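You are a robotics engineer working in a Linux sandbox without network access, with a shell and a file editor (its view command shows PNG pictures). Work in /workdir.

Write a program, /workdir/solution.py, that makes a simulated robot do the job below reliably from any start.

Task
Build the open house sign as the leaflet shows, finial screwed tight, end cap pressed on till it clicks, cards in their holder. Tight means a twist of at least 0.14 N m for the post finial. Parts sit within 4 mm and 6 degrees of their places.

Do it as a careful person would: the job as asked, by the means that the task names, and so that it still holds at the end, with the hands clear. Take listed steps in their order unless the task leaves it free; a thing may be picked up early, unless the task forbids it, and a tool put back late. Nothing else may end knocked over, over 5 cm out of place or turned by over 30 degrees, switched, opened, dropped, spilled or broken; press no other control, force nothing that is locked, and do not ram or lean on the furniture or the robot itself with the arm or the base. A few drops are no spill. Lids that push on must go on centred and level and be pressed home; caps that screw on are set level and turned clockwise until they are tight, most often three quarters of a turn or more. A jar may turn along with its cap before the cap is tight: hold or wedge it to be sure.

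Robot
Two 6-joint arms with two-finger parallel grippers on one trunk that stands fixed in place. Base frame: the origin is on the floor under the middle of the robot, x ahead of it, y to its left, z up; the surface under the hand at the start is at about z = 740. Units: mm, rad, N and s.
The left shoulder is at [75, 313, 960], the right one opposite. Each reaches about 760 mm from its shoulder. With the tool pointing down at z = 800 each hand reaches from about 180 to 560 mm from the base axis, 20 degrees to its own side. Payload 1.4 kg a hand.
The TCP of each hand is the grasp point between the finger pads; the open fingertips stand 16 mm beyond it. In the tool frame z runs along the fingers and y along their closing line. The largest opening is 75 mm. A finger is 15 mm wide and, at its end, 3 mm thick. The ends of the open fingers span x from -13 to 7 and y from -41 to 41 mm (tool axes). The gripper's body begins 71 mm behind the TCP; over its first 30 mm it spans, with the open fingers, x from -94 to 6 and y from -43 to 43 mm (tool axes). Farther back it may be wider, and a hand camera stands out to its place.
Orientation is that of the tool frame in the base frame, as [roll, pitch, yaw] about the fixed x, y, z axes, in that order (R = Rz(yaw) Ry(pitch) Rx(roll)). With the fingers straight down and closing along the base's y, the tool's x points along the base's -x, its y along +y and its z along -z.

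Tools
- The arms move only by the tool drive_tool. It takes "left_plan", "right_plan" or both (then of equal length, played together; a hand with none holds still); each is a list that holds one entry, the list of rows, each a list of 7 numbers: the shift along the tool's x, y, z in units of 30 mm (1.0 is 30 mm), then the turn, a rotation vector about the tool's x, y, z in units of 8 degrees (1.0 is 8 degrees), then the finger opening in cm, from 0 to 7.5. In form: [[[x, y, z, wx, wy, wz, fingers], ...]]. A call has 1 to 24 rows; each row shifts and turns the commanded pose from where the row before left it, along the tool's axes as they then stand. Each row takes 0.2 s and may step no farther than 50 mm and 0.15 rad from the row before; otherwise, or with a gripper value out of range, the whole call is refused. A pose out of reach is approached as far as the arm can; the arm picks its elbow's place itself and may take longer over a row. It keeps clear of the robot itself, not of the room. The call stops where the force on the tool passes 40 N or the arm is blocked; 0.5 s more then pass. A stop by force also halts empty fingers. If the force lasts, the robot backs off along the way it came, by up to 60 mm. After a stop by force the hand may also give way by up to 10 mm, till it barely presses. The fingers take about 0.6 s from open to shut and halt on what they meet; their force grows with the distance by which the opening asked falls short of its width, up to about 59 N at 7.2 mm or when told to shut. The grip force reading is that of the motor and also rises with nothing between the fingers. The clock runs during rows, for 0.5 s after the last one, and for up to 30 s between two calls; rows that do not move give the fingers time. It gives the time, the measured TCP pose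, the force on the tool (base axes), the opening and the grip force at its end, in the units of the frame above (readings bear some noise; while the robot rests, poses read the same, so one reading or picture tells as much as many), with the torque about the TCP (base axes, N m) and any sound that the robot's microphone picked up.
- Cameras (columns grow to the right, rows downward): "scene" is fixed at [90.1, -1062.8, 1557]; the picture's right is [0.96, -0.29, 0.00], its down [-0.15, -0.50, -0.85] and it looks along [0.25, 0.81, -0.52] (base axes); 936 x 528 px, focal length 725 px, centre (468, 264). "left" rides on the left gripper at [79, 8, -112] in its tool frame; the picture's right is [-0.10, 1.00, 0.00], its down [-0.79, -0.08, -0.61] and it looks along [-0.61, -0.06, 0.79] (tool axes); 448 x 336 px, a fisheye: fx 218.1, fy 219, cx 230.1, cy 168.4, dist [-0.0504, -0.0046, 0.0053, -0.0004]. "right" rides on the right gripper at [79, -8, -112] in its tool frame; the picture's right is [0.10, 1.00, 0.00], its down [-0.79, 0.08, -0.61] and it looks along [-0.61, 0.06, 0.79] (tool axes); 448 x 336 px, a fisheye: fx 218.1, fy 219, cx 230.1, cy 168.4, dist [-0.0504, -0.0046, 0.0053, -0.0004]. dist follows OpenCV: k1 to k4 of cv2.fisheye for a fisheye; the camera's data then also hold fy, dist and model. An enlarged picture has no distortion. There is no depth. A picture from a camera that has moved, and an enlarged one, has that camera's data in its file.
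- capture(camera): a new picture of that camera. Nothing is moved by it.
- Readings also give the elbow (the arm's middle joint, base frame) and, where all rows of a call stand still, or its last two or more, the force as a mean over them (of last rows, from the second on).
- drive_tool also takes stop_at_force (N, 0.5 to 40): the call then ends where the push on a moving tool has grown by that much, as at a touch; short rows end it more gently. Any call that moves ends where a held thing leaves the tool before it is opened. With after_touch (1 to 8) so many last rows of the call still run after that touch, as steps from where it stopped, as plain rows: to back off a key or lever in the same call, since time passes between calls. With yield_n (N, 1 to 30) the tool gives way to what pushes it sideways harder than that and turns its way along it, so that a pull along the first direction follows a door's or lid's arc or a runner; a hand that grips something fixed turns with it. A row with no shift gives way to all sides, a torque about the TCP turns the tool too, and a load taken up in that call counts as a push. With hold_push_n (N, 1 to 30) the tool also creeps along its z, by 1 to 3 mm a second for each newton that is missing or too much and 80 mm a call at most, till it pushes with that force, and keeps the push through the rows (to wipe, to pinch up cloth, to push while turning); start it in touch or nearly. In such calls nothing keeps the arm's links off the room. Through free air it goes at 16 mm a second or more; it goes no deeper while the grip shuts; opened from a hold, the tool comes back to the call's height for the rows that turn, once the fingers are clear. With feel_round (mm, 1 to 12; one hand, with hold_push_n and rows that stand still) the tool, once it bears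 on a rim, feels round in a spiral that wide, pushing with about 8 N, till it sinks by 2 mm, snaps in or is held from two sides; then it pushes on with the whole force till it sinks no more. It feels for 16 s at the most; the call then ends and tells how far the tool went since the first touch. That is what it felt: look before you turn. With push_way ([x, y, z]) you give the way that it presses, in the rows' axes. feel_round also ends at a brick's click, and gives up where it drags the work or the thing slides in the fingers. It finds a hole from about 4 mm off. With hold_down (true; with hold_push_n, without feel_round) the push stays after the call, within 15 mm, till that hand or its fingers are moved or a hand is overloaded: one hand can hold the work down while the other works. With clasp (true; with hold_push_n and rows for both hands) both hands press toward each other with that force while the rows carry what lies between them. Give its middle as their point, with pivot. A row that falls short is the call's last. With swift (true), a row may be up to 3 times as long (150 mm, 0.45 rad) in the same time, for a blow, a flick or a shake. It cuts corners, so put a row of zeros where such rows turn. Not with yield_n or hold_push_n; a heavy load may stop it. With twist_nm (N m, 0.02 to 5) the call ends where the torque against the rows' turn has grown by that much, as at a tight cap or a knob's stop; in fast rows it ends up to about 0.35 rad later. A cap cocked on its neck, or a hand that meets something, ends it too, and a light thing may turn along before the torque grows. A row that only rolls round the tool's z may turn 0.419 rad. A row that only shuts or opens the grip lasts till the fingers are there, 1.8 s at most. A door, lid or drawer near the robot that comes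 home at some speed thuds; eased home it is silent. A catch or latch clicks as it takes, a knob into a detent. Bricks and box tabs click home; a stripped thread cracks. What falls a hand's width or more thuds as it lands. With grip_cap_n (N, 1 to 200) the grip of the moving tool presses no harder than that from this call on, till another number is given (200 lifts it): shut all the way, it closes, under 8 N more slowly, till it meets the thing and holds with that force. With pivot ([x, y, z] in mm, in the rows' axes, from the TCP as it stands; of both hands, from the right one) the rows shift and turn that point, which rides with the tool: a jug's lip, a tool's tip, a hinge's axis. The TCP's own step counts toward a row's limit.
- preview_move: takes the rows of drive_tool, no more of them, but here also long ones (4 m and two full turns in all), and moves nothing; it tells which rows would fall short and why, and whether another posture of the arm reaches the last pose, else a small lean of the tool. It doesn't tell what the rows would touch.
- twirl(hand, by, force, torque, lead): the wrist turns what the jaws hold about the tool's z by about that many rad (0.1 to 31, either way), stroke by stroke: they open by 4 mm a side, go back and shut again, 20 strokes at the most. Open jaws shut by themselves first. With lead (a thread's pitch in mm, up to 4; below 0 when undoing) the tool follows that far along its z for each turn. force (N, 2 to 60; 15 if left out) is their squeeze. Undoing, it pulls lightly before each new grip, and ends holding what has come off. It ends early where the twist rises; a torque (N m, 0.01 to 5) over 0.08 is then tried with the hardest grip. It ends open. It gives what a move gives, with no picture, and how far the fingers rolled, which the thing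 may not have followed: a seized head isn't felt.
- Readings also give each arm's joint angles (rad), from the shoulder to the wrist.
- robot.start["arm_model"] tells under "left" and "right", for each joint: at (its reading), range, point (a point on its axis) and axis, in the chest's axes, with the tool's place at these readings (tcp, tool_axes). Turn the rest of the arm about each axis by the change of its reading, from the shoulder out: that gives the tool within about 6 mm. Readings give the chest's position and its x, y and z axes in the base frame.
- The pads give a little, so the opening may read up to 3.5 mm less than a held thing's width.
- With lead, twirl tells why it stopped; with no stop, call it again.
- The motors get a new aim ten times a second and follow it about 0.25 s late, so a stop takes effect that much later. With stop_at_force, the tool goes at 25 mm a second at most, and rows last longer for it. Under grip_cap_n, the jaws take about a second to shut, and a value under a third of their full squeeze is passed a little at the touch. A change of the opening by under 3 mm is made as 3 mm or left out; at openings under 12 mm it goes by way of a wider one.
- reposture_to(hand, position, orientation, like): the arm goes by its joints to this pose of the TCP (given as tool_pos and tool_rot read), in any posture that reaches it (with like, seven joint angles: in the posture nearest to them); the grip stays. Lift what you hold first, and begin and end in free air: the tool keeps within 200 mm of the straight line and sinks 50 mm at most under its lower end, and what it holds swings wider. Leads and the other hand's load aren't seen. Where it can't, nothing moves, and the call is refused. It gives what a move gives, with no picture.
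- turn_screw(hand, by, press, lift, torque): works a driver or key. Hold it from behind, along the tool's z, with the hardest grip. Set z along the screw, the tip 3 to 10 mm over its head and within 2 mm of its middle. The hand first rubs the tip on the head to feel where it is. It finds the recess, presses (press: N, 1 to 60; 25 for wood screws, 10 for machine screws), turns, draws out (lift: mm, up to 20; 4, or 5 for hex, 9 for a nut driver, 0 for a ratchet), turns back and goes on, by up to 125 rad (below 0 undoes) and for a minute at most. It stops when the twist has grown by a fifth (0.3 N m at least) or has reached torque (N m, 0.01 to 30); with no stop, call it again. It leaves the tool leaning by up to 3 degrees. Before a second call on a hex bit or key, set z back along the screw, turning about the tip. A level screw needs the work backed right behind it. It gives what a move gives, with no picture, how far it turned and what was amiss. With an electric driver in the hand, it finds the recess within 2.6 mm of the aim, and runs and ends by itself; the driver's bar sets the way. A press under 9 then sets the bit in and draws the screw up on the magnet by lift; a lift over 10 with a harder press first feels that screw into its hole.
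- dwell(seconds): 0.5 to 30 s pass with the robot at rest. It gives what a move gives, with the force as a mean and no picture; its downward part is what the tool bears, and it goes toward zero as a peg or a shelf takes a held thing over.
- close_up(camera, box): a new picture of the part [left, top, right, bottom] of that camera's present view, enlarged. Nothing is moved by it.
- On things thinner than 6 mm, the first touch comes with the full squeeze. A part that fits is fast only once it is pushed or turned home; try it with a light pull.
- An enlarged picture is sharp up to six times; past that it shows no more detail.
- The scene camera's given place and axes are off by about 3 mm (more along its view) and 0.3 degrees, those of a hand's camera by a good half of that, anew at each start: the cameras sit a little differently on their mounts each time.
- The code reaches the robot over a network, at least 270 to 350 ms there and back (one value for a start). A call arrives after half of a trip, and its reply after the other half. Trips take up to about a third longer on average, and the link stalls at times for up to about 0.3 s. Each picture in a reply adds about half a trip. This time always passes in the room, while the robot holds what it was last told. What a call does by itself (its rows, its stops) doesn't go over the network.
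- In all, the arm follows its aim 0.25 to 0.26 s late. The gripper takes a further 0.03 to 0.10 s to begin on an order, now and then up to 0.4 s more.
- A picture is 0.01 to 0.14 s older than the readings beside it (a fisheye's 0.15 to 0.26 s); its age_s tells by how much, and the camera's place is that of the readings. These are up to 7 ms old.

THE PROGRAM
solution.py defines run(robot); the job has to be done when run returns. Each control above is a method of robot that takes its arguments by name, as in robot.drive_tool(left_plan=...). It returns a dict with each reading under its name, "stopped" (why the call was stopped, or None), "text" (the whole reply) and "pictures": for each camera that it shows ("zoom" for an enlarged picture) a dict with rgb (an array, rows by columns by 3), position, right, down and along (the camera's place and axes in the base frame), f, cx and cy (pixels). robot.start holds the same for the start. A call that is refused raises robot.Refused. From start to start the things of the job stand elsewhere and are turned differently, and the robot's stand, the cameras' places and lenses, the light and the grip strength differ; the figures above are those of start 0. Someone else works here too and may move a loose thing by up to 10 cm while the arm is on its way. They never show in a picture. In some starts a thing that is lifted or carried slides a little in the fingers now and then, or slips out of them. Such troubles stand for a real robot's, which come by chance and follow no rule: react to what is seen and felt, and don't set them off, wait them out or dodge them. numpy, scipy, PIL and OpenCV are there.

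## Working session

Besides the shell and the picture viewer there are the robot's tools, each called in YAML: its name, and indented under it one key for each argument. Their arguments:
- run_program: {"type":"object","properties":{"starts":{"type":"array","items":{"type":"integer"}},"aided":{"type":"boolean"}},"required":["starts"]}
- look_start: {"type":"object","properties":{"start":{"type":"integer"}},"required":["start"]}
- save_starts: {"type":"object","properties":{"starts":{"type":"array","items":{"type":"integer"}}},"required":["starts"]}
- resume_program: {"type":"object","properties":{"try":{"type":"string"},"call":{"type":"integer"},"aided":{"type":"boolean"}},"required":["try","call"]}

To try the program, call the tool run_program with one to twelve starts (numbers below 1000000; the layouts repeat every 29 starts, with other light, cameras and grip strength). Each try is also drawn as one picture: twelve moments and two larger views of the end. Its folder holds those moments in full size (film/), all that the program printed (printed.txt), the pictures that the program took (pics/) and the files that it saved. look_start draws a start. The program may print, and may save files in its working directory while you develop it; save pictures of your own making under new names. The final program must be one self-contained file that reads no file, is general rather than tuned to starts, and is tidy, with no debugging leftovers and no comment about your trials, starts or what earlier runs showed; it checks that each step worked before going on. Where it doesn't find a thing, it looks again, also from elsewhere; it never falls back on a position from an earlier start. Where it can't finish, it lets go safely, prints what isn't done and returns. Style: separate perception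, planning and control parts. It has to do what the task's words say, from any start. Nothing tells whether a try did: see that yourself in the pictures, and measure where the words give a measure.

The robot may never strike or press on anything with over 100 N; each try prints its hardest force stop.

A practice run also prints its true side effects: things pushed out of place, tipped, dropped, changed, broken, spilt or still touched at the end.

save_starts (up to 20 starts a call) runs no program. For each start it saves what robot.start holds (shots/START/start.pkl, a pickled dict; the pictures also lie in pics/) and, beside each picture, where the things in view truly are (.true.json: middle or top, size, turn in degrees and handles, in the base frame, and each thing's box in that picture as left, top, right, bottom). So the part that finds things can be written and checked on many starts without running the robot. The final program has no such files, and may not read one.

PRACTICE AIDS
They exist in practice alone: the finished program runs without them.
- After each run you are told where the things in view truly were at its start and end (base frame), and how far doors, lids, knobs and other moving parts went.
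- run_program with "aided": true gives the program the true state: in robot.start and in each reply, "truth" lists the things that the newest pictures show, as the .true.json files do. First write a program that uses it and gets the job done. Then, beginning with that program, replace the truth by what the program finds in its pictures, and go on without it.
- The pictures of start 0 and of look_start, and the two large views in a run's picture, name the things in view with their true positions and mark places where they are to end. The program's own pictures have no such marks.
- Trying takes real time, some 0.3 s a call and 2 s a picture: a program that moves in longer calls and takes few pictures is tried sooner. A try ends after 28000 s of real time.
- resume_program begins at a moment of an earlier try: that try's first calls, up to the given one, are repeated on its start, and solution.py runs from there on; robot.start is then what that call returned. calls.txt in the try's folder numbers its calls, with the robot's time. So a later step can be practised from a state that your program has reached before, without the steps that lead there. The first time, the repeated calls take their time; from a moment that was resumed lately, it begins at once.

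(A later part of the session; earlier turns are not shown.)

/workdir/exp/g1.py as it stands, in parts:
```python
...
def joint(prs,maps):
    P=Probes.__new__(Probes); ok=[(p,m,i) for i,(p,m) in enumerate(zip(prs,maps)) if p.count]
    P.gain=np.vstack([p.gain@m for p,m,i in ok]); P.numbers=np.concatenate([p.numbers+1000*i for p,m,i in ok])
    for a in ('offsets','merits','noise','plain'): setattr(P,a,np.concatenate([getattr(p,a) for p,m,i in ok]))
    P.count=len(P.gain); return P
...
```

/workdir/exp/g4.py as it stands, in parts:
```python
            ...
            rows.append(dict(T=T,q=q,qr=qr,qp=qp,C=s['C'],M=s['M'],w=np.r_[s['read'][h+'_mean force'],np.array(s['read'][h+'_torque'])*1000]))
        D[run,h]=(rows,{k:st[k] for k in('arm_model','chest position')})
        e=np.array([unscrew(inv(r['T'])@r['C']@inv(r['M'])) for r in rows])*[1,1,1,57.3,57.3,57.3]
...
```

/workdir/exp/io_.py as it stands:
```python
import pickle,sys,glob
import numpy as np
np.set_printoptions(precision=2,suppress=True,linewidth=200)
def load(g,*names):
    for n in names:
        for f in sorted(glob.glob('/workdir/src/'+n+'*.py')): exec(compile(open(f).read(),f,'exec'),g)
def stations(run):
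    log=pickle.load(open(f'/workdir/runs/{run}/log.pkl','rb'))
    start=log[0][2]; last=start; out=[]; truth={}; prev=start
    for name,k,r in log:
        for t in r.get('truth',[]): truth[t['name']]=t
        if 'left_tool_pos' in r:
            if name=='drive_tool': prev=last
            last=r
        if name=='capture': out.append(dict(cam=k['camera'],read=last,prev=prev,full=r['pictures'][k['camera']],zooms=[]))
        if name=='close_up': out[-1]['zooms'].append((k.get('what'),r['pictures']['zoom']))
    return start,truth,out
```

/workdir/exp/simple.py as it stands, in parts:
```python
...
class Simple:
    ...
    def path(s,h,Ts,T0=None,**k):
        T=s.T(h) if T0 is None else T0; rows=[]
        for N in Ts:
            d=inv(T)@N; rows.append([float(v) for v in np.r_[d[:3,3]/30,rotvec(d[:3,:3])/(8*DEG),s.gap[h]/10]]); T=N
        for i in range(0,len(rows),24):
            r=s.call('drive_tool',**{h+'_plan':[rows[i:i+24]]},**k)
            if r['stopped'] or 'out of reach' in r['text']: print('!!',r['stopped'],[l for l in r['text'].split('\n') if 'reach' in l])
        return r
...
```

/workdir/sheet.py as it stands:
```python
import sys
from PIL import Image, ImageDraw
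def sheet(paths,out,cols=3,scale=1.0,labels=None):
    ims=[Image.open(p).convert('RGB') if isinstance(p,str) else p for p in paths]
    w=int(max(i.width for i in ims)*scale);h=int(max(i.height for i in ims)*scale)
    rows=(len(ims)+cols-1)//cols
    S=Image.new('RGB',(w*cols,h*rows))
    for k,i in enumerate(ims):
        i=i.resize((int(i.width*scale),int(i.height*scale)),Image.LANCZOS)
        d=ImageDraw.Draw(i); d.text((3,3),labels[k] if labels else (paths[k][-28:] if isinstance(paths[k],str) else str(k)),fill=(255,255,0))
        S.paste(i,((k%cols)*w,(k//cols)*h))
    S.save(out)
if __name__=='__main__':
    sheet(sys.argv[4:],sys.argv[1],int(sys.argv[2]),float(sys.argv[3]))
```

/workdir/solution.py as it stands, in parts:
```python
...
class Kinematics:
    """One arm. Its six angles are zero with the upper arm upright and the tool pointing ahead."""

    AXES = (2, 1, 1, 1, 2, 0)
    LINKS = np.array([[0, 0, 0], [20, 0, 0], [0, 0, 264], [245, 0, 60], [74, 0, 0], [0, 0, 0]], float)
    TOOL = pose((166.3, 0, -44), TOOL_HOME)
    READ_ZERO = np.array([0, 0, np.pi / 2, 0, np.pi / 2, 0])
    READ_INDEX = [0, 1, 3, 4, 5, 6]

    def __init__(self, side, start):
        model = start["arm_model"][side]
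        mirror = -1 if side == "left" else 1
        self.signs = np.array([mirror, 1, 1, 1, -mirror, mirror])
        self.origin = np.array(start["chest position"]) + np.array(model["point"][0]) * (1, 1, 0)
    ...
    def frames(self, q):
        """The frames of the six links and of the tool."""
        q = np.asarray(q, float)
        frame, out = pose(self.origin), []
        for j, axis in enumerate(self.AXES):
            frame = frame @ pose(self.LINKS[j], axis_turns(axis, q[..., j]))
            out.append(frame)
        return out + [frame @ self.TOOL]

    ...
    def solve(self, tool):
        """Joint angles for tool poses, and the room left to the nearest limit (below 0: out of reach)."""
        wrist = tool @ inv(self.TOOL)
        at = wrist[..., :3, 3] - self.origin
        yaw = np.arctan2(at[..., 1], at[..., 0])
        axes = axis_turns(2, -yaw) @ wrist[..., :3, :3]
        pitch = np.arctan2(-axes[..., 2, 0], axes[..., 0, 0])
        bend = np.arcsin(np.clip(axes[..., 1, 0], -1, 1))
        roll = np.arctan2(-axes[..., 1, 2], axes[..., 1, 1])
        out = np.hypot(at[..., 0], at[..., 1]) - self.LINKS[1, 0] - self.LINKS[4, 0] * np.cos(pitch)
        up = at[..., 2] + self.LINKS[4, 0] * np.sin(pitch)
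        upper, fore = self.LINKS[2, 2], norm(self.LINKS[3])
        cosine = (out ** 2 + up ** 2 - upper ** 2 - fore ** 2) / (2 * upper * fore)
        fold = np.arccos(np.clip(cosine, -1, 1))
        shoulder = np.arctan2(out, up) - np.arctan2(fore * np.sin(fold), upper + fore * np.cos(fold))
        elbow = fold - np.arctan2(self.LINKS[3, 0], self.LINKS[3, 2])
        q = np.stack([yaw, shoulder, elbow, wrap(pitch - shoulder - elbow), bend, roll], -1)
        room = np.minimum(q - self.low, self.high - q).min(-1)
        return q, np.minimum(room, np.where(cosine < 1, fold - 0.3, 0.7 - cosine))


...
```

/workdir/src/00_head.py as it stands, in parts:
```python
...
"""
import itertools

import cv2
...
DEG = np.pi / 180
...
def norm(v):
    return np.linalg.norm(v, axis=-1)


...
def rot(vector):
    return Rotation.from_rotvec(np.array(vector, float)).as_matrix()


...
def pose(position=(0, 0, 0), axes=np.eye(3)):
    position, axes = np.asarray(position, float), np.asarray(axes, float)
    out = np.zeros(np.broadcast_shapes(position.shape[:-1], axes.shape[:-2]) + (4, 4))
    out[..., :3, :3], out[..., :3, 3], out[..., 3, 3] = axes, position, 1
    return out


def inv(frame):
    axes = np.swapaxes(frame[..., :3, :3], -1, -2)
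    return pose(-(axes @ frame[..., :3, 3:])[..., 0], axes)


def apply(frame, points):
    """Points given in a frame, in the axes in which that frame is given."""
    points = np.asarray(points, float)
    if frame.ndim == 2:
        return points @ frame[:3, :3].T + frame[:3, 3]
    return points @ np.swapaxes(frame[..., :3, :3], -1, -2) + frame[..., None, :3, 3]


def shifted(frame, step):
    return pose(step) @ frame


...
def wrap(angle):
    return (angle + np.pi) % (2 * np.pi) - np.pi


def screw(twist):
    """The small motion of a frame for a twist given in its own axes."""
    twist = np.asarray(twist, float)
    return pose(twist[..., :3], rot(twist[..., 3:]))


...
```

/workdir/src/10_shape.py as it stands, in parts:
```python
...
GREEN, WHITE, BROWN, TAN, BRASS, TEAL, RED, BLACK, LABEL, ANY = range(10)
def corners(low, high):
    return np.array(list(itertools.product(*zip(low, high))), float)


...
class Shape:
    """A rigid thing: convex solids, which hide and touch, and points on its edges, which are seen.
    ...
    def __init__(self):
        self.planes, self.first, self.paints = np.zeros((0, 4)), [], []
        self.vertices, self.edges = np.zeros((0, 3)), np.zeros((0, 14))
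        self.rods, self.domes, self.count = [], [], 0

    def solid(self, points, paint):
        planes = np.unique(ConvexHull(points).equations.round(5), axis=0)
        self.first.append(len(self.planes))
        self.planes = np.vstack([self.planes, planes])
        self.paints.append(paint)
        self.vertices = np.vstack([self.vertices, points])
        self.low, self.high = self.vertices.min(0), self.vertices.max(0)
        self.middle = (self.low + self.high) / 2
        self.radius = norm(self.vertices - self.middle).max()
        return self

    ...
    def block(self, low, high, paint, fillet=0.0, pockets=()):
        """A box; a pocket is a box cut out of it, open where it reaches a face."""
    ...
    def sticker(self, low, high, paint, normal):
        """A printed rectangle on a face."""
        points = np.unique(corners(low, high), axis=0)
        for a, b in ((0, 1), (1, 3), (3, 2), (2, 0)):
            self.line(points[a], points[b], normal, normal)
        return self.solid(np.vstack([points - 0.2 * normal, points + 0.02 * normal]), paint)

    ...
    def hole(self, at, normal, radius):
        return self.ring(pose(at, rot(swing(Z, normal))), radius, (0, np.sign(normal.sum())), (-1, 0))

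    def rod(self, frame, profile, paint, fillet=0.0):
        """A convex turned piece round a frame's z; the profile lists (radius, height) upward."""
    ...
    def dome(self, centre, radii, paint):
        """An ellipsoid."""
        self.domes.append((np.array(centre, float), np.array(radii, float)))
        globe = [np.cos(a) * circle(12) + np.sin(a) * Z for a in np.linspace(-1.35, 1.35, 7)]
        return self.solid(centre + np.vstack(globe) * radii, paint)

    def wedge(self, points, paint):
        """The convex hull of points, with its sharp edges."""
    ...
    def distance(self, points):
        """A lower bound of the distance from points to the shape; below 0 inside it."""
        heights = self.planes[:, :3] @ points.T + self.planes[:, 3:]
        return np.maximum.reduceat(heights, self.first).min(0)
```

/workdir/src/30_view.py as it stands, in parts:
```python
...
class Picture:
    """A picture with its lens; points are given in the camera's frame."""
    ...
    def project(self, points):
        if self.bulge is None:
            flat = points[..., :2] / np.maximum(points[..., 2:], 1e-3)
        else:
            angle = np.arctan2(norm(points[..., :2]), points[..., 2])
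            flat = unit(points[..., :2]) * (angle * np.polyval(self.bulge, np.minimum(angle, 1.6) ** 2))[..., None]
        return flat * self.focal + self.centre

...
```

run_program:
  starts: [0]
  aided: true

```text
start 0: the program ran to its end; ended at 30 s after 18 calls; force stops 0; side effects: none; picture: runs/011_start0/film.png
truly, at the start (base frame, mm): sign post middle [294.0, 145.0, 754.0], turned -76.0 degrees; sign arm middle [341.0, -114.0, 754.0], turned -79.0 degrees; brass locking peg middle [603.0, -143.0, 760.0], turned 43.0 degrees; hanging sign panel middle [500.0, 253.0, 806.0], turned -104.0 degrees; rider strip middle [466.0, 288.0, 764.0], turned -104.0 degrees; card holder middle [449.0, -250.0, 754.0], turned 50.0 degrees; sales card pack middle [659.0, 284.0, 765.0], turned 125.0 degrees; arm end cap middle [270.0, -227.0, 749.0], turned -50.0 degrees; post finial middle [242.0, -68.0, 755.0], turned -176.0 degrees; sign base middle [470.0, -25.0, 768.0], turned -90.0 degrees; sign parts rack middle [460.0, 263.0, 749.0], turned -104.0 degrees
truly, at the end (base frame, mm): sign post middle [294.0, 145.0, 754.0], turned -76.0 degrees; sign arm middle [341.0, -114.0, 754.0], turned -79.0 degrees; brass locking peg middle [603.0, -143.0, 760.0], turned 43.0 degrees; hanging sign panel middle [500.0, 253.0, 806.0], turned -104.0 degrees; rider strip middle [466.0, 288.0, 764.0], turned -104.0 degrees; card holder middle [449.0, -250.0, 754.0], turned 50.0 degrees; sales card pack middle [659.0, 284.0, 765.0], turned 125.0 degrees; arm end cap middle [270.0, -227.0, 749.0], turned -50.0 degrees; post finial middle [242.0, -68.0, 755.0], turned -176.0 degrees; sign parts rack middle [460.0, 263.0, 749.0], turned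 -104.0 degrees; sign base middle [470.0, -51.0, 768.0], turned -94.0 degrees; sign leaflet middle [743.0, -205.0, 873.0], turned -89.0 degrees
10 None [497.5, 101.2, 794.0] [-179.9   29.7  144.5] [-3.74, 1.8, 1.14] [0.02, 0.0, -0.01]
18 None [497.4, 93.5, 793.0] [-179.6   29.8  144.6] [-4.1, 2.01, 0.87] [-0.02, -0.01, -0.06]
26 None [496.9, 91.5, 793.2] [179.   28.9 144.4] [-5.78, 5.45, 4.91] [-0.1, -0.1, 0.0]
34 None [496.2, 90.5, 793.2] [177.6  27.8 144.2] [-6.56, 8.29, 6.85] [-0.1, -0.15, -0.03]
42 None [496.0, 89.3, 793.7] [176.2  26.9 144.1] [-6.74, 9.89, 7.99] [-0.1, -0.17, -0.07]
50 None [495.6, 88.4, 793.8] [174.5  25.7 143.8] [-7.26, 12.72, 9.98] [-0.13, -0.17, -0.02]
58 None [495.3, 87.5, 793.9] [172.8  24.5 143.7] [-7.66, 14.42, 11.94] [-0.16, -0.15, 0.01]
66 None [495.1, 86.7, 793.8] [170.9  23.3 143.3] [-7.95, 16.7, 13.79] [-0.18, -0.25, 0.0]
74 None [494.5, 85.9, 794.1] [169.4  22.4 143.1] [-7.96, 18.35, 14.51] [-0.2, -0.22, 0.01]
82 None [494.1, 84.9, 794.2] [167.9  21.7 142.9] [-7.39, 19.96, 14.42] [-0.19, -0.2, 0.06]
90 None [494.0, 84.1, 794.4] [166.2  20.4 142.4] [-7.86, 21.86, 14.19] [-0.18, -0.28, 0.02]
98 None [499.6, 65.0, 794.1] [167.7  23.1 143. ] [-5.19, 17.77, 11.98] [-0.11, -0.15, 0.13]
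106 None [501.1, 56.1, 794.7] [167.4  23.6 143. ] [-5.04, 18.0, 10.7] [-0.07, -0.24, 0.1]
```

```bash
cd /workdir && cat > exp/a5.py <<'E'
import pickle,numpy as np
np.set_printoptions(precision=2,suppress=True,linewidth=200)
o=pickle.load(open('runs/009_start0/out.pkl','rb'))
o=[r for r in o if r[0] in('sweep','rand','press','dither1','dither2')]
d=np.array([r[1]-r[2] for r in o]);t=np.array([r[3] for r in o])
for j in range(6):
    p=np.polyfit(t[:,j],d[:,j],1); print(j,1/p[0],p[1]*1000,np.corrcoef(t[:,j],d[:,j])[0,1],np.ptp(t[:,j]),np.std(d[:,j]-np.polyval(p,t[:,j]))*1000)
for r in o[:48:3]+[r for r in o if r[0]=='press'][::2]: print(r[0],(r[1]-r[2])*1000,r[3],r[5][:3,3]-r[4][:3,3])
E
python3 exp/a5.py
```

```text
0 -421.66710541761427 0.7819896772254933 -0.2298958642898126 0.779491 1.5652415370443864
1 -372.9267503096121 0.9197835420863012 -0.8037954797725948 9.393733791141452 3.984440357667784
2 -389.37934688898855 1.382141812904157 -0.5734016025173869 5.704702893336442 4.07597822396157
3 -72.43843252235943 -5.780017219961251 -0.47241892935638025 1.8824408553797607 12.028426238559787
4 -51.07748283153576 0.8778905889624004 -0.21574484710306183 0.4088268271551536 6.013535617334159
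5 -11.116607421076996 1.5420369098516002 -0.5978931082325653 0.2607410159573814 5.599487101415584
sweep [-1.29  4.86  1.52 -4.14  9.51  1.98] [-0.03 -0.34 -0.05  0.15 -0.01 -0.01] [-0.2  -1.17  1.44]
sweep [ 1.45  1.82  1.12  6.39  7.25 11.75] [ 0.08 -0.13  0.35  0.32  0.04  0.01] [ 1.64 -2.82  0.56]
sweep [0.42 2.99 2.64 1.26 9.06 6.17] [ 0.05  0.17  0.78  0.48 -0.05 -0.04] [ 1.17 -2.33  1.04]
sweep [ 2.65  9.17 -5.5  10.03  7.04 12.26] [-0.11 -0.23 -0.18 -0.05 -0.1  -0.05] [ 0.96 -2.89  1.08]
sweep [ 1.47  3.01 -2.01  0.93  0.52  0.4 ] [0.14 0.23 0.83 0.53 0.06 0.06] [-0.24 -0.51  0.43]
sweep [  2.23  -4.09   3.15 -13.36  -9.78  -0.51] [ 0.06  0.56  0.35 -0.   -0.02  0.01] [-2.08  1.6  -0.16]
sweep [  0.26  -2.54   2.57 -17.35  -5.56  -3.81] [-0.07  0.32  0.05 -0.09 -0.04  0.02] [-3.07  2.06 -0.19]
sweep [ 0.06 -1.47 -2.79 -5.83 -6.37 -7.73] [-0.08 -0.15 -1.04 -0.74 -0.04 -0.03] [-2.18  2.16 -0.97]
sweep [ -1.64  -3.58  -1.17 -13.22  -5.02  -6.84] [0.16 0.58 0.35 0.01 0.03 0.  ] [-3.38  2.99 -1.69]
sweep [ -0.44  -0.78  -3.86 -13.05  -4.2   -9.66] [0.14 0.64 0.46 0.1  0.07 0.1 ] [-4.05  2.82 -1.66]
sweep [-0.15  0.81 -4.56 -9.04 -9.22 -5.57] [-0.04  0.33 -0.26 -0.33 -0.    0.03] [-2.98  3.06 -1.16]
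sweep [ -0.25  -1.89  -1.24 -13.03  -3.31 -11.99] [ 0.1   0.42 -0.15 -0.27  0.02 -0.03] [-3.23  2.48 -1.71]
sweep [ 1.86 -1.86  4.85 -4.43 -1.34 -6.86] [0.09 0.24 0.59 0.36 0.06 0.1 ] [ 0.28 -0.34  0.51]
sweep [1.75 5.92 2.18 3.85 7.5  8.37] [-0.22 -0.4  -0.2  -0.01 -0.12 -0.03] [ 1.54 -2.98  2.7 ]
sweep [ 2.04  7.01 -0.05  9.91  5.96 11.89] [-0.04 -0.43 -0.25 -0.03 -0.03 -0.08] [ 2.38 -3.24  2.66]
sweep [ 3.05  7.28 -1.56  2.84  4.84 13.75] [ 0.12  0.23  1.04  0.66  0.   -0.  ] [ 0.37 -2.71  1.87]
press [ 0.74  4.91  2.93 -3.29 -2.62  9.33] [-0.05 -0.44 -0.08  0.17  0.   -0.04] [ 1.3 -0.5  2.2]
press [  1.17   5.05   5.61 -10.99  -1.56   7.77] [-0.02 -0.41 -0.16  0.11 -0.04 -0.05] [ 0.5 -0.6  3. ]
press [ 2.31  1.24  6.27 -7.84 -1.56  8.91] [-0.1  -0.18  0.44  0.5  -0.04 -0.02] [ 0.7 -1.1  1.7]
press [ 2.72  4.03  5.1  -9.46 -1.56  9.31] [-0.06 -0.42 -0.08  0.18 -0.03 -0.04] [ 0.4 -1.2  2.5]
press [  0.74   3.94   6.95 -15.57  -2.66   9.33] [-0.01 -0.89  0.7   1.03 -0.01 -0.01] [-0.1 -0.2  3. ]
press [ -0.33   8.81  11.95 -29.89   0.35   8.25] [-0.03 -3.45 -0.88  1.01 -0.06 -0.  ] [-0.5 -0.2  6. ]
press [ -0.86  17.9   12.35 -39.69   3.65   5.73] [ 0.17 -5.93 -2.35  0.98 -0.04  0.01] [-0.8 -0.4  9.5]
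press [ -1.36  24.7   14.39 -53.58   8.8    4.21] [ 0.33 -8.64 -4.07  0.9  -0.08  0.  ] [-1.9 -0.8 12.7]
press [ -1.78  24.84  14.11 -53.24   9.77   3.8 ] [ 0.31 -8.74 -4.15  0.87 -0.06 -0.03] [-1.9 -0.8 12.7]
press [ -0.48  10.13   9.4  -26.96   8.33   5.11] [ 0.32 -4.67 -2.3   0.4   0.01 -0.03] [-0.8 -1.3  6. ]
press [-1.35 -4.01  3.93 -3.23  8.47  4.24] [ 0.25 -1.16 -1.48 -0.72  0.06 -0.01] [-0.2 -1.1 -0.5]
press [-2.16 -8.06 -0.47  8.35  8.82  3.44] [ 0.12  0.54 -0.05 -0.35  0.04 -0.01] [ 0.1 -0.9 -3. ]
```

```bash
cd /workdir && mkdir -p old && cp src/* old/ && python3 - <<'E'
import re
p='src/10_shape.py'; s=open(p).read()
s=s.replace("""        self.rods, self.domes, self.count = [], [], 0
""","""        self.hulls, self.rods, self.domes, self.count = [], [], [], 0
""").replace("""        self.paints.append(paint)
        self.vertices""","""        self.paints.append(paint)
        self.hulls.append(np.array(points, float))
        self.vertices""")
s=s.rstrip()+'''

    def skin(self, spacing):
        """Points spread over the shape, corners first; spacing gives their distance at given points."""
        points = [self.vertices]
        for hull in self.hulls:
            for a, b, c in hull[ConvexHull(hull).simplices]:
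                for start, end in ((a, b), (b, c), (c, a), (a, (b + c) / 2), (b, (c + a) / 2), (c, (a + b) / 2)):
                    points.append(np.linspace(start, end, int(norm(end - start) / 2) + 2))
        points, kept = np.vstack(points), []
        while len(points):
            kept.append(points[0])
            points = points[norm(points - points[0]) > spacing(points[0])]
        return np.array(kept)


'''
open(p,'w').write(s)
p='src/00_head.py'; s=open(p).read()
s=s.replace("import itertools\n","import functools\nimport itertools\nfrom dataclasses import dataclass\n")
open(p,'w').write(s)
E
cat > src/15_parts.py <<'E'
# ======================================================================================
# Models: the parts of the sign
# ======================================================================================
# A part's frame is as in the finished sign: x along the sign's arm, z up.

TABLE_TOP = 740.0
UPRIGHT, ON_SIDE, ON_END, INVERTED = np.eye(3), rot(X * np.pi / 2), rot(-Y * np.pi / 2), rot(X * np.pi)


@dataclass
class Part:
    """A part's looks, where it may be pinched, and how it joins its host."""

    shape: Shape
    paint: int                 # the colour by which it is found
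    symmetry: int              # turns about z that leave it the same
    rests: tuple = (UPRIGHT,)  # ways to stand or lie, the usual one first
    pinches: tuple = ()        # (middle, closing line, width, cost)
    host: str = None
    seat: np.ndarray = None    # its pose in the host's frame
    way: np.ndarray = None     # the way in, in the host's frame
    travel: float = 0.0        # from the first touch to the seat
    nose: tuple = (0, 0, 0)    # the point of the part that enters first

    @property
    def round(self):
        return self.symmetry > 2

    @property
    def turns(self):
        return pose(axes=rot(np.arange(self.symmetry)[:, None] * Z * 2 * np.pi / self.symmetry))


def make_parts():
    base = Shape().block((-130, -65, 0), (130, 65, 22), BROWN, 3, [((-109.7, -52.7, 17), (-10.3, -25.3, 22))])
    base.block((-108, 2, 18), (-62, 48, 56), WHITE, 3, [((-99.3, 10.7, 18), (-70.7, 39.3, 56))])
    base.sticker((5, -49, 22.5), (115, -31, 22.5), LABEL, Z)
    rack = Shape().block((-80, -65, 0), (80, 65, 18), TAN, 1, [((-70.4, -53.2, 4), (21.3, -38.3, 18))])
    rack.hole((57.5, -30, 18), Z, 4.5)
    leaflet = Shape().wedge([(x, y, z) for x in (-210, 210) for y, z in ((-97, 1), (-95, 0), (50, 265), (52, 264))], WHITE)
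    leaflet.solid(np.array([(x, y, z) for x in (-190, 190) for y, z in ((-90, 0), (45, 240), (96, 0))], float), ANY)
    post = Shape().block((-14, -14, 0), (14, 14, 200), WHITE, 1.5, [((-14, -8.25, 150.2), (14, 8.25, 172.5))])
    post.rod(pose(), [(2.9, 200), (2.9, 210), (2, 211)], BRASS)
    arm = Shape().block((-56, -8, -28), (186, 8, 0), WHITE, 1, [((43, -2.85, -8), (130, 2.85, 0)),
                                                               ((-56, -8, -28), (0, 8, -22))])
    arm.hole((-39.8, 0, 0), Z, 4.1).rod(pose((186, 0, -14), ON_END.T), [(5, 0), (5, 8.6), (3.6, 10)], BRASS)
    arm.line(np.array([-56.0, -8, -22]), np.array([-56.0, 8, -22]), -X, -Z, 1)
    for side in (-Y, Y):
        arm.line(8 * side + (-56, 0, -22), 8 * side + (0, 0, -22), side, -Z, 1)
    arm.edges = arm.edges[arm.distance(arm.edges[:, :3]) < 0.5]
    peg = Shape().rod(pose(), [(2.7, 0), (3.85, 1.3), (3.85, 26)], BRASS).rod(pose(), [(8, 26), (8, 38), (6, 40)], BRASS)
    panel = Shape().block((-65, -2.5, 0), (65, 2.5, 79), TEAL, 0.5)
    for x in (-52, 52):
        panel.block((x - 5, -12.3, 85.7), (x + 5, 12.3, 122.7), BRASS, 1, [((x - 5, -9.15, 88.8), (x + 5, 9.15, 119.7))])
        panel.solid(corners((x - 4, -2.5, 79), (x + 4, 2.5, 85.7)), BRASS)
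    cap = Shape().rod(pose(), [(15, 0), (15, 14)], BLACK).dome((0, 0, 14), (15, 15, 4.5), BLACK)
    rider = Shape().block((-42, -2.5, 0), (42, 2.5, 32), RED, 1)
    finial = Shape().rod(pose(), [(16, 0), (16, 11)], WHITE, 0.3).dome((0, 0, 27), (15, 15, 15), WHITE)
    finial.hole((0, 0, 0), -Z, 3.3)
    holder = Shape().block((-49, -13, 0), (49, 13, 28), TAN, 1, [((-45.5, -7.5, 4), (45.5, 7.5, 28))])
    cards = Shape().block((-44.5, -6.5, 0), (44.5, 6.5, 51), WHITE, 1)
    return {
        "base": Part(base, BROWN, 1),
        "rack": Part(rack, TAN, 1),
        "leaflet": Part(leaflet, WHITE, 1),
        "post": Part(post, WHITE, 2, (ON_END, ON_SIDE),
                     [((0, 0, z), line, 28, abs(z - 100) / 60) for z in (25, 80, 100, 120, 140, 185) for line in (X, Y)],
                     "base", pose((-85, 25, 7)), -Z, 49),
        "arm": Part(arm, WHITE, 1, (UPRIGHT, ON_SIDE, ON_SIDE.T, INVERTED),
                    [((x, 0, -14), line, width, abs(x - 70) / 60) for x in (20, 45, 70, 95, 120, 145, 170)
                     for line, width in ((Y, 16), (Z, 28))],
                    "post", pose((14, 0, 172.3)), -X, 56, (-56, 0, -11)),
        "peg": Part(peg, BRASS, 24, (UPRIGHT, rot(X * 81 * DEG), INVERTED),
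                    [((0, 0, 33), Y, 16, 0), ((0, 0, 8), Y, 7.7, 1)],
                    "arm", pose((-39.8, 0, -26)), -Z, 26),
        "panel": Part(panel, TEAL, 1, (UPRIGHT, rot(X * 83.5 * DEG), rot(-X * 83.5 * DEG)),
                      [((x, 0, z), Y, width, cost) for x in (-52, 52)
                       for z, width, cost in ((106, 24.6, 0), (65, 5, 0.2), (40, 5, 0.2), (15, 5, 0.4))]
                      + [((0, 0, 67), Y, 5, 0)],
                      "arm", pose((86.5, 0, -119.7)), -X, 156.5, (-57, 0, 104.2)),
        "cap": Part(cap, BLACK, 24, (UPRIGHT, ON_SIDE, INVERTED), [((0, 0, 8), Y, 30, 0), ((0, 0, 10), Y, 30, 0.2)],
                    "arm", pose((186, 0, -14), ON_END.T), -X, 10),
        "rider": Part(rider, RED, 1, (UPRIGHT, ON_SIDE, ON_SIDE.T),
                      [((x, 0, 22), Y, 5, abs(x) / 60) for x in (-32, -16, 0, 16, 32)]
                      + [((x, y, 16), Z, 32, 2) for x in (-25, 25) for y in (-4, 4)],
                      "arm", pose((86.5, 0, -8)), -Z, 8),
        "finial": Part(finial, WHITE, 24, (rot(X * 93 * DEG), UPRIGHT), [((0, 0, 9), Y, 32, 0), ((0, 0, 28), Y, 30, 2)],
                       "post", pose((0, 0, 200)), -Z, 11),
        "holder": Part(holder, TAN, 2, (UPRIGHT, ON_SIDE, INVERTED),
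                       [((x, 0, 16), Y, 26, abs(x) / 60) for x in (-36, -18, 0, 18, 36)]
                       + [((x, 0, 14), Z, 28, 1) for x in (-36, 0, 36)],
                       "base", pose((-60, -39, 17)), -Z, 5),
        "cards": Part(cards, WHITE, 2, (UPRIGHT, ON_SIDE),
                      [((x, 0, 38), Y, 13, abs(x) / 60) for x in (-32, -16, 0, 16, 32)]
                      + [((x, 0, 25.5), Z, 51, 2) for x in (-30, 30)],
                      "holder", pose((0, 0, 4)), -Z, 24),
    }


PARTS = make_parts()
TABLE = (Shape().solid(corners((-400, -1500, 0), (1500, 1500, TABLE_TOP)), GREEN), pose())


E
cat > src/20_kin.py <<'E'
# ======================================================================================
# Models: the robot
# ======================================================================================

SIDES = ("left", "right")
OTHER = dict(zip(SIDES, SIDES[::-1]))
WIDEST = 75.0
FINGERTIP = 16.0


def boxes(*ends):
    shape = Shape()
    for low, high in ends:
        shape.solid(corners(low, high), ANY)
    return shape


def make_finger(side):
    """A finger of the shut gripper, in the tool's frame."""
    def cut(z, x_low, x_high, y_low, y_high):
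        return [(x, side * y, z) for x in (x_low, x_high) for y in (y_low, y_high)]

    cuts = [cut(FINGERTIP, -5, 6, 0, 3), cut(-8, -28, 6.5, 0, 6.5), cut(-44, -70, 7, 0, 20), cut(-55, -96, 7, 0, 25),
            cut(-74, -96, 8, 0, 26)]
    finger = Shape()
    for near, far in zip(cuts, cuts[1:]):
        finger.solid(np.array(near + far, float), BLACK)
    return finger


FINGERS = {side: make_finger(side) for side in (-1, 1)}
PALM = boxes(((-94, -48, -92), (11, 48, -68)), ((-74, -30, -200), (-14, 30, -90)))
CAMERA_BOOM = boxes(((-14, -12, -135), (80, 12, -118)), ((76, -21, -138), (104, 21, -106)))
LIMBS = {
    1: boxes(((-42, -45, -60), (42, 45, 305))),
    2: boxes(((-40, -45, -40), (60, 45, 90)), ((40, -35, 28), (278, 35, 92))),
    3: boxes(((-32, -42, -32), (45, 42, 70)), ((38, -36, 20), (110, 36, 100))),
}
STAND = (boxes(((-140, -500, 840), (160, 500, 902)), ((-110, -50, 0), (-10, 50, 2000))), pose())


def axis_turns(axis, angles):
    i, j = (axis + 1) % 3, (axis + 2) % 3
    out = np.zeros(np.shape(angles) + (3, 3))
    out[..., axis, axis] = 1
    out[..., i, i] = out[..., j, j] = np.cos(angles)
    out[..., j, i] = np.sin(angles)
    out[..., i, j] = -out[..., j, i]
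    return out


def hand_bodies(tool, gap, boom=True):
    fingers = [(finger, tool @ pose(side * gap / 2 * Y)) for side, finger in FINGERS.items()]
    return fingers + [(PALM, tool)] + [(CAMERA_BOOM, tool)] * boom


class Kinematics:
    """One arm. Its six angles are zero with the upper arm upright and the tool pointing ahead.

    flaws says how the arm differs from its drawing: the offsets of the six joints, the twist of
    its foot, and how far joints 2 to 5 sag for each N m. With no flaws it is the arm as read.
    """

    AXES = (2, 1, 1, 1, 2, 0)
    LINKS = np.array([[0, 0, 0], [20, 0, 0], [0, 0, 264], [245, 0, 60], [74, 0, 0], [0, 0, 0]], float)
    TOOL = pose((166.3, 0, -44), rot(Y * np.pi / 2))
    WEIGHTS = ((1, 14.4, (0, 0, 132)), (2, 9.6, (122, 0, 54)), (3, 4.6, (58, 0, 54)), (4, 3.9, (0, 0, 0)),
               (5, 5.4, (75, 0, 0)))
    READ_ZERO = np.array([0, 0, np.pi / 2, 0, np.pi / 2, 0])
    READ_INDEX = [0, 1, 3, 4, 5, 6]
    LEAST_FOLD = 0.2

    def __init__(self, side, start):
        model = start["arm_model"][side]
        mirror = -1 if side == "left" else 1
        self.origin = np.array(start["chest position"]) + np.array(model["point"][0]) * (1, 1, 0)
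        ends = (np.array(model["range"])[self.READ_INDEX].T - self.READ_ZERO) * (mirror, 1, 1, 1, -mirror, mirror)
        self.low, self.high = ends.min(0), ends.max(0)
        self.straight = -np.arctan2(self.LINKS[3, 0], self.LINKS[3, 2])
        self.low[2] = self.straight + self.LEAST_FOLD
        self.flaws = np.zeros(16)

    def foot(self):
        return pose(self.origin) @ screw(self.flaws[6:12])

    def chain(self, angles):
        frame, out = self.foot(), []
        for j, axis in enumerate(self.AXES):
            frame = frame @ pose(self.LINKS[j], axis_turns(axis, angles[..., j]))
            out.append(frame)
        return out + [frame @ self.TOOL]

    def loads(self, q):
        """The torques (N m) that the arm's weight puts on its joints."""
        frames, torques = self.chain(q), np.zeros(q.shape)
        for link, weight, at in self.WEIGHTS:
            centre = (frames[link] @ pose(at))[..., :3, 3]
            for j in range(1, min(link, 4) + 1):
                lever, axis = centre - frames[j][..., :3, 3], frames[j][..., :3, self.AXES[j]]
                torques[..., j] += weight / 1000 * (lever[..., 0] * axis[..., 1] - lever[..., 1] * axis[..., 0])
        return torques

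    def play(self, q):
        """How far the joints truly are from their readings."""
        return self.flaws[:6] + self.loads(q) * np.r_[0, self.flaws[12:], 0] if self.flaws.any() else 0.0

    def frames(self, q):
        """The frames of the six links and of the tool."""
        q = np.asarray(q, float)
        return self.chain(q + self.play(q))

    def tool(self, q):
        return self.frames(q)[-1]

    def bodies(self, q, gap, boom=True):
        frames = self.frames(q)
        return [(shape, frames[link]) for link, shape in LIMBS.items()] + hand_bodies(frames[-1], gap, boom)

    def jacobian(self, q, point=None):
        """The tool's twist (shift of a point or the TCP, then turn) for a unit turn of each joint."""
        frames = self.frames(q)
        point = frames[-1][:3, 3] if point is None else point
        axes = np.array([f[:3, a] for f, a in zip(frames, self.AXES)])
        return np.vstack([np.cross(axes, [point - f[:3, 3] for f in frames[:6]]).T, axes.T])

    def solve(self, tool):
        """Joint angles for tool poses, and the room left to the nearest limit (below 0: out of reach)."""
        wrist = inv(self.foot()) @ tool @ inv(self.TOOL)
        at = wrist[..., :3, 3]
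        yaw = np.arctan2(at[..., 1], at[..., 0])
        axes = axis_turns(2, -yaw) @ wrist[..., :3, :3]
        pitch = np.arctan2(-axes[..., 2, 0], axes[..., 0, 0])
        bend = np.arcsin(np.clip(axes[..., 1, 0], -1, 1))
        roll = np.arctan2(-axes[..., 1, 2], axes[..., 1, 1])
        out = np.hypot(at[..., 0], at[..., 1]) - self.LINKS[1, 0] - self.LINKS[4, 0] * np.cos(pitch)
        up = at[..., 2] + self.LINKS[4, 0] * np.sin(pitch)
        upper, fore = self.LINKS[2, 2], norm(self.LINKS[3])
        cosine = (out ** 2 + up ** 2 - upper ** 2 - fore ** 2) / (2 * upper * fore)
        fold = np.arccos(np.clip(cosine, -1, 1))
        shoulder = np.arctan2(out, up) - np.arctan2(fore * np.sin(fold), upper + fore * np.cos(fold))
        elbow = fold + self.straight
        angles = np.stack([yaw, shoulder, elbow, wrap(pitch - shoulder - elbow), bend, roll], -1)
        q = angles - self.play(angles - self.play(angles))
        room = np.minimum(q - self.low, self.high - q).min(-1)
        return q, np.minimum(room, np.where(cosine < 1, np.inf, 1 - self.LEAST_FOLD - cosine))


E
cat > exp/lay.py <<'E'
import sys,json,time; sys.path.insert(0,'/workdir/exp'); sys.path.insert(0,'/workdir')
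from io_ import *
from sheet import sheet
from PIL import Image
NAMES={'sign base':'base','sign parts rack':'rack','sign post':'post','sign arm':'arm','brass locking peg':'peg','hanging sign panel':'panel','rider strip':'rider','card holder':'holder','sales card pack':'cards','arm end cap':'cap','post finial':'finial','sign leaflet':'leaflet'}
def true_pose(t):
    n=NAMES[t['name']]; P=PARTS[n]; T=pose(t['centre'],rot(Z*t['yaw']*DEG)@P.rests[0])@pose(-P.shape.middle)
    if n not in('panel','rider'): T[2,3]+=740-apply(T,P.shape.vertices)[:,2].min()
    else: T[2,3]=t['foot_top_z'][0]
    return T
def layout(s):
    T={}
    for c in ('scene','left','right'):
        for t in json.load(open(f'/workdir/shots/{s}/pics/000_{c}.true.json'))['things']:
            if t['name'] in NAMES: T[NAMES[t['name']]]=true_pose(t)
    if 'leaflet' not in T: T['leaflet']=shifted(T['base'],(250,-230,0))
    return pickle.load(open(f'/workdir/shots/{s}/start.pkl','rb')),T
def rT(r,h): return pose(r[h+'_tool_pos'],Rotation.from_euler('xyz',r[h+'_tool_rot']).as_matrix())
def wire(pic,C,things,sc=1,col=(255,255,0),im=None):
    if im is None: im=cv2.resize(pic.rgb.astype('u1'),None,fx=sc,fy=sc,interpolation=cv2.INTER_CUBIC)
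    for sh,T in things:
        for h in sh.hulls:
            H=ConvexHull(h)
            for a,nb in enumerate(H.neighbors):
                for b in nb[nb>a]:
                    if H.equations[a,:3]@H.equations[b,:3]<.95:
                        e=h[np.intersect1d(H.simplices[a],H.simplices[b])]; P=apply(inv(C)@T,np.linspace(e[0],e[1],12)); P=P[P[:,2]>10]
                        if len(P)>1: cv2.polylines(im,[np.clip((((pic.project(P)+.5)*sc-.5)*16),-1e6,1e6).astype('i4')],False,col,1,cv2.LINE_AA,4)
    return im
E
cat > exp/t1.py <<'E'
exec(open('/workdir/exp/lay.py').read()); load(globals(),'0','1','2','30')
ims=[]
for s in (1,3,10,11):
    st,W=layout(s); p=Picture(st['pictures']['scene']); th=[STAND,(PARTS['leaflet'].shape,W['leaflet'])]
    for h in SIDES:
        K=Kinematics(h,st); th+=K.bodies(K.solve(rT(st,h))[0],75)
    ims.append(Image.fromarray(wire(p,p.read_pose,th)))
sheet(ims,'v/a.png',2,1)
E
python3 exp/t1.py
```

```text
(no output)
```

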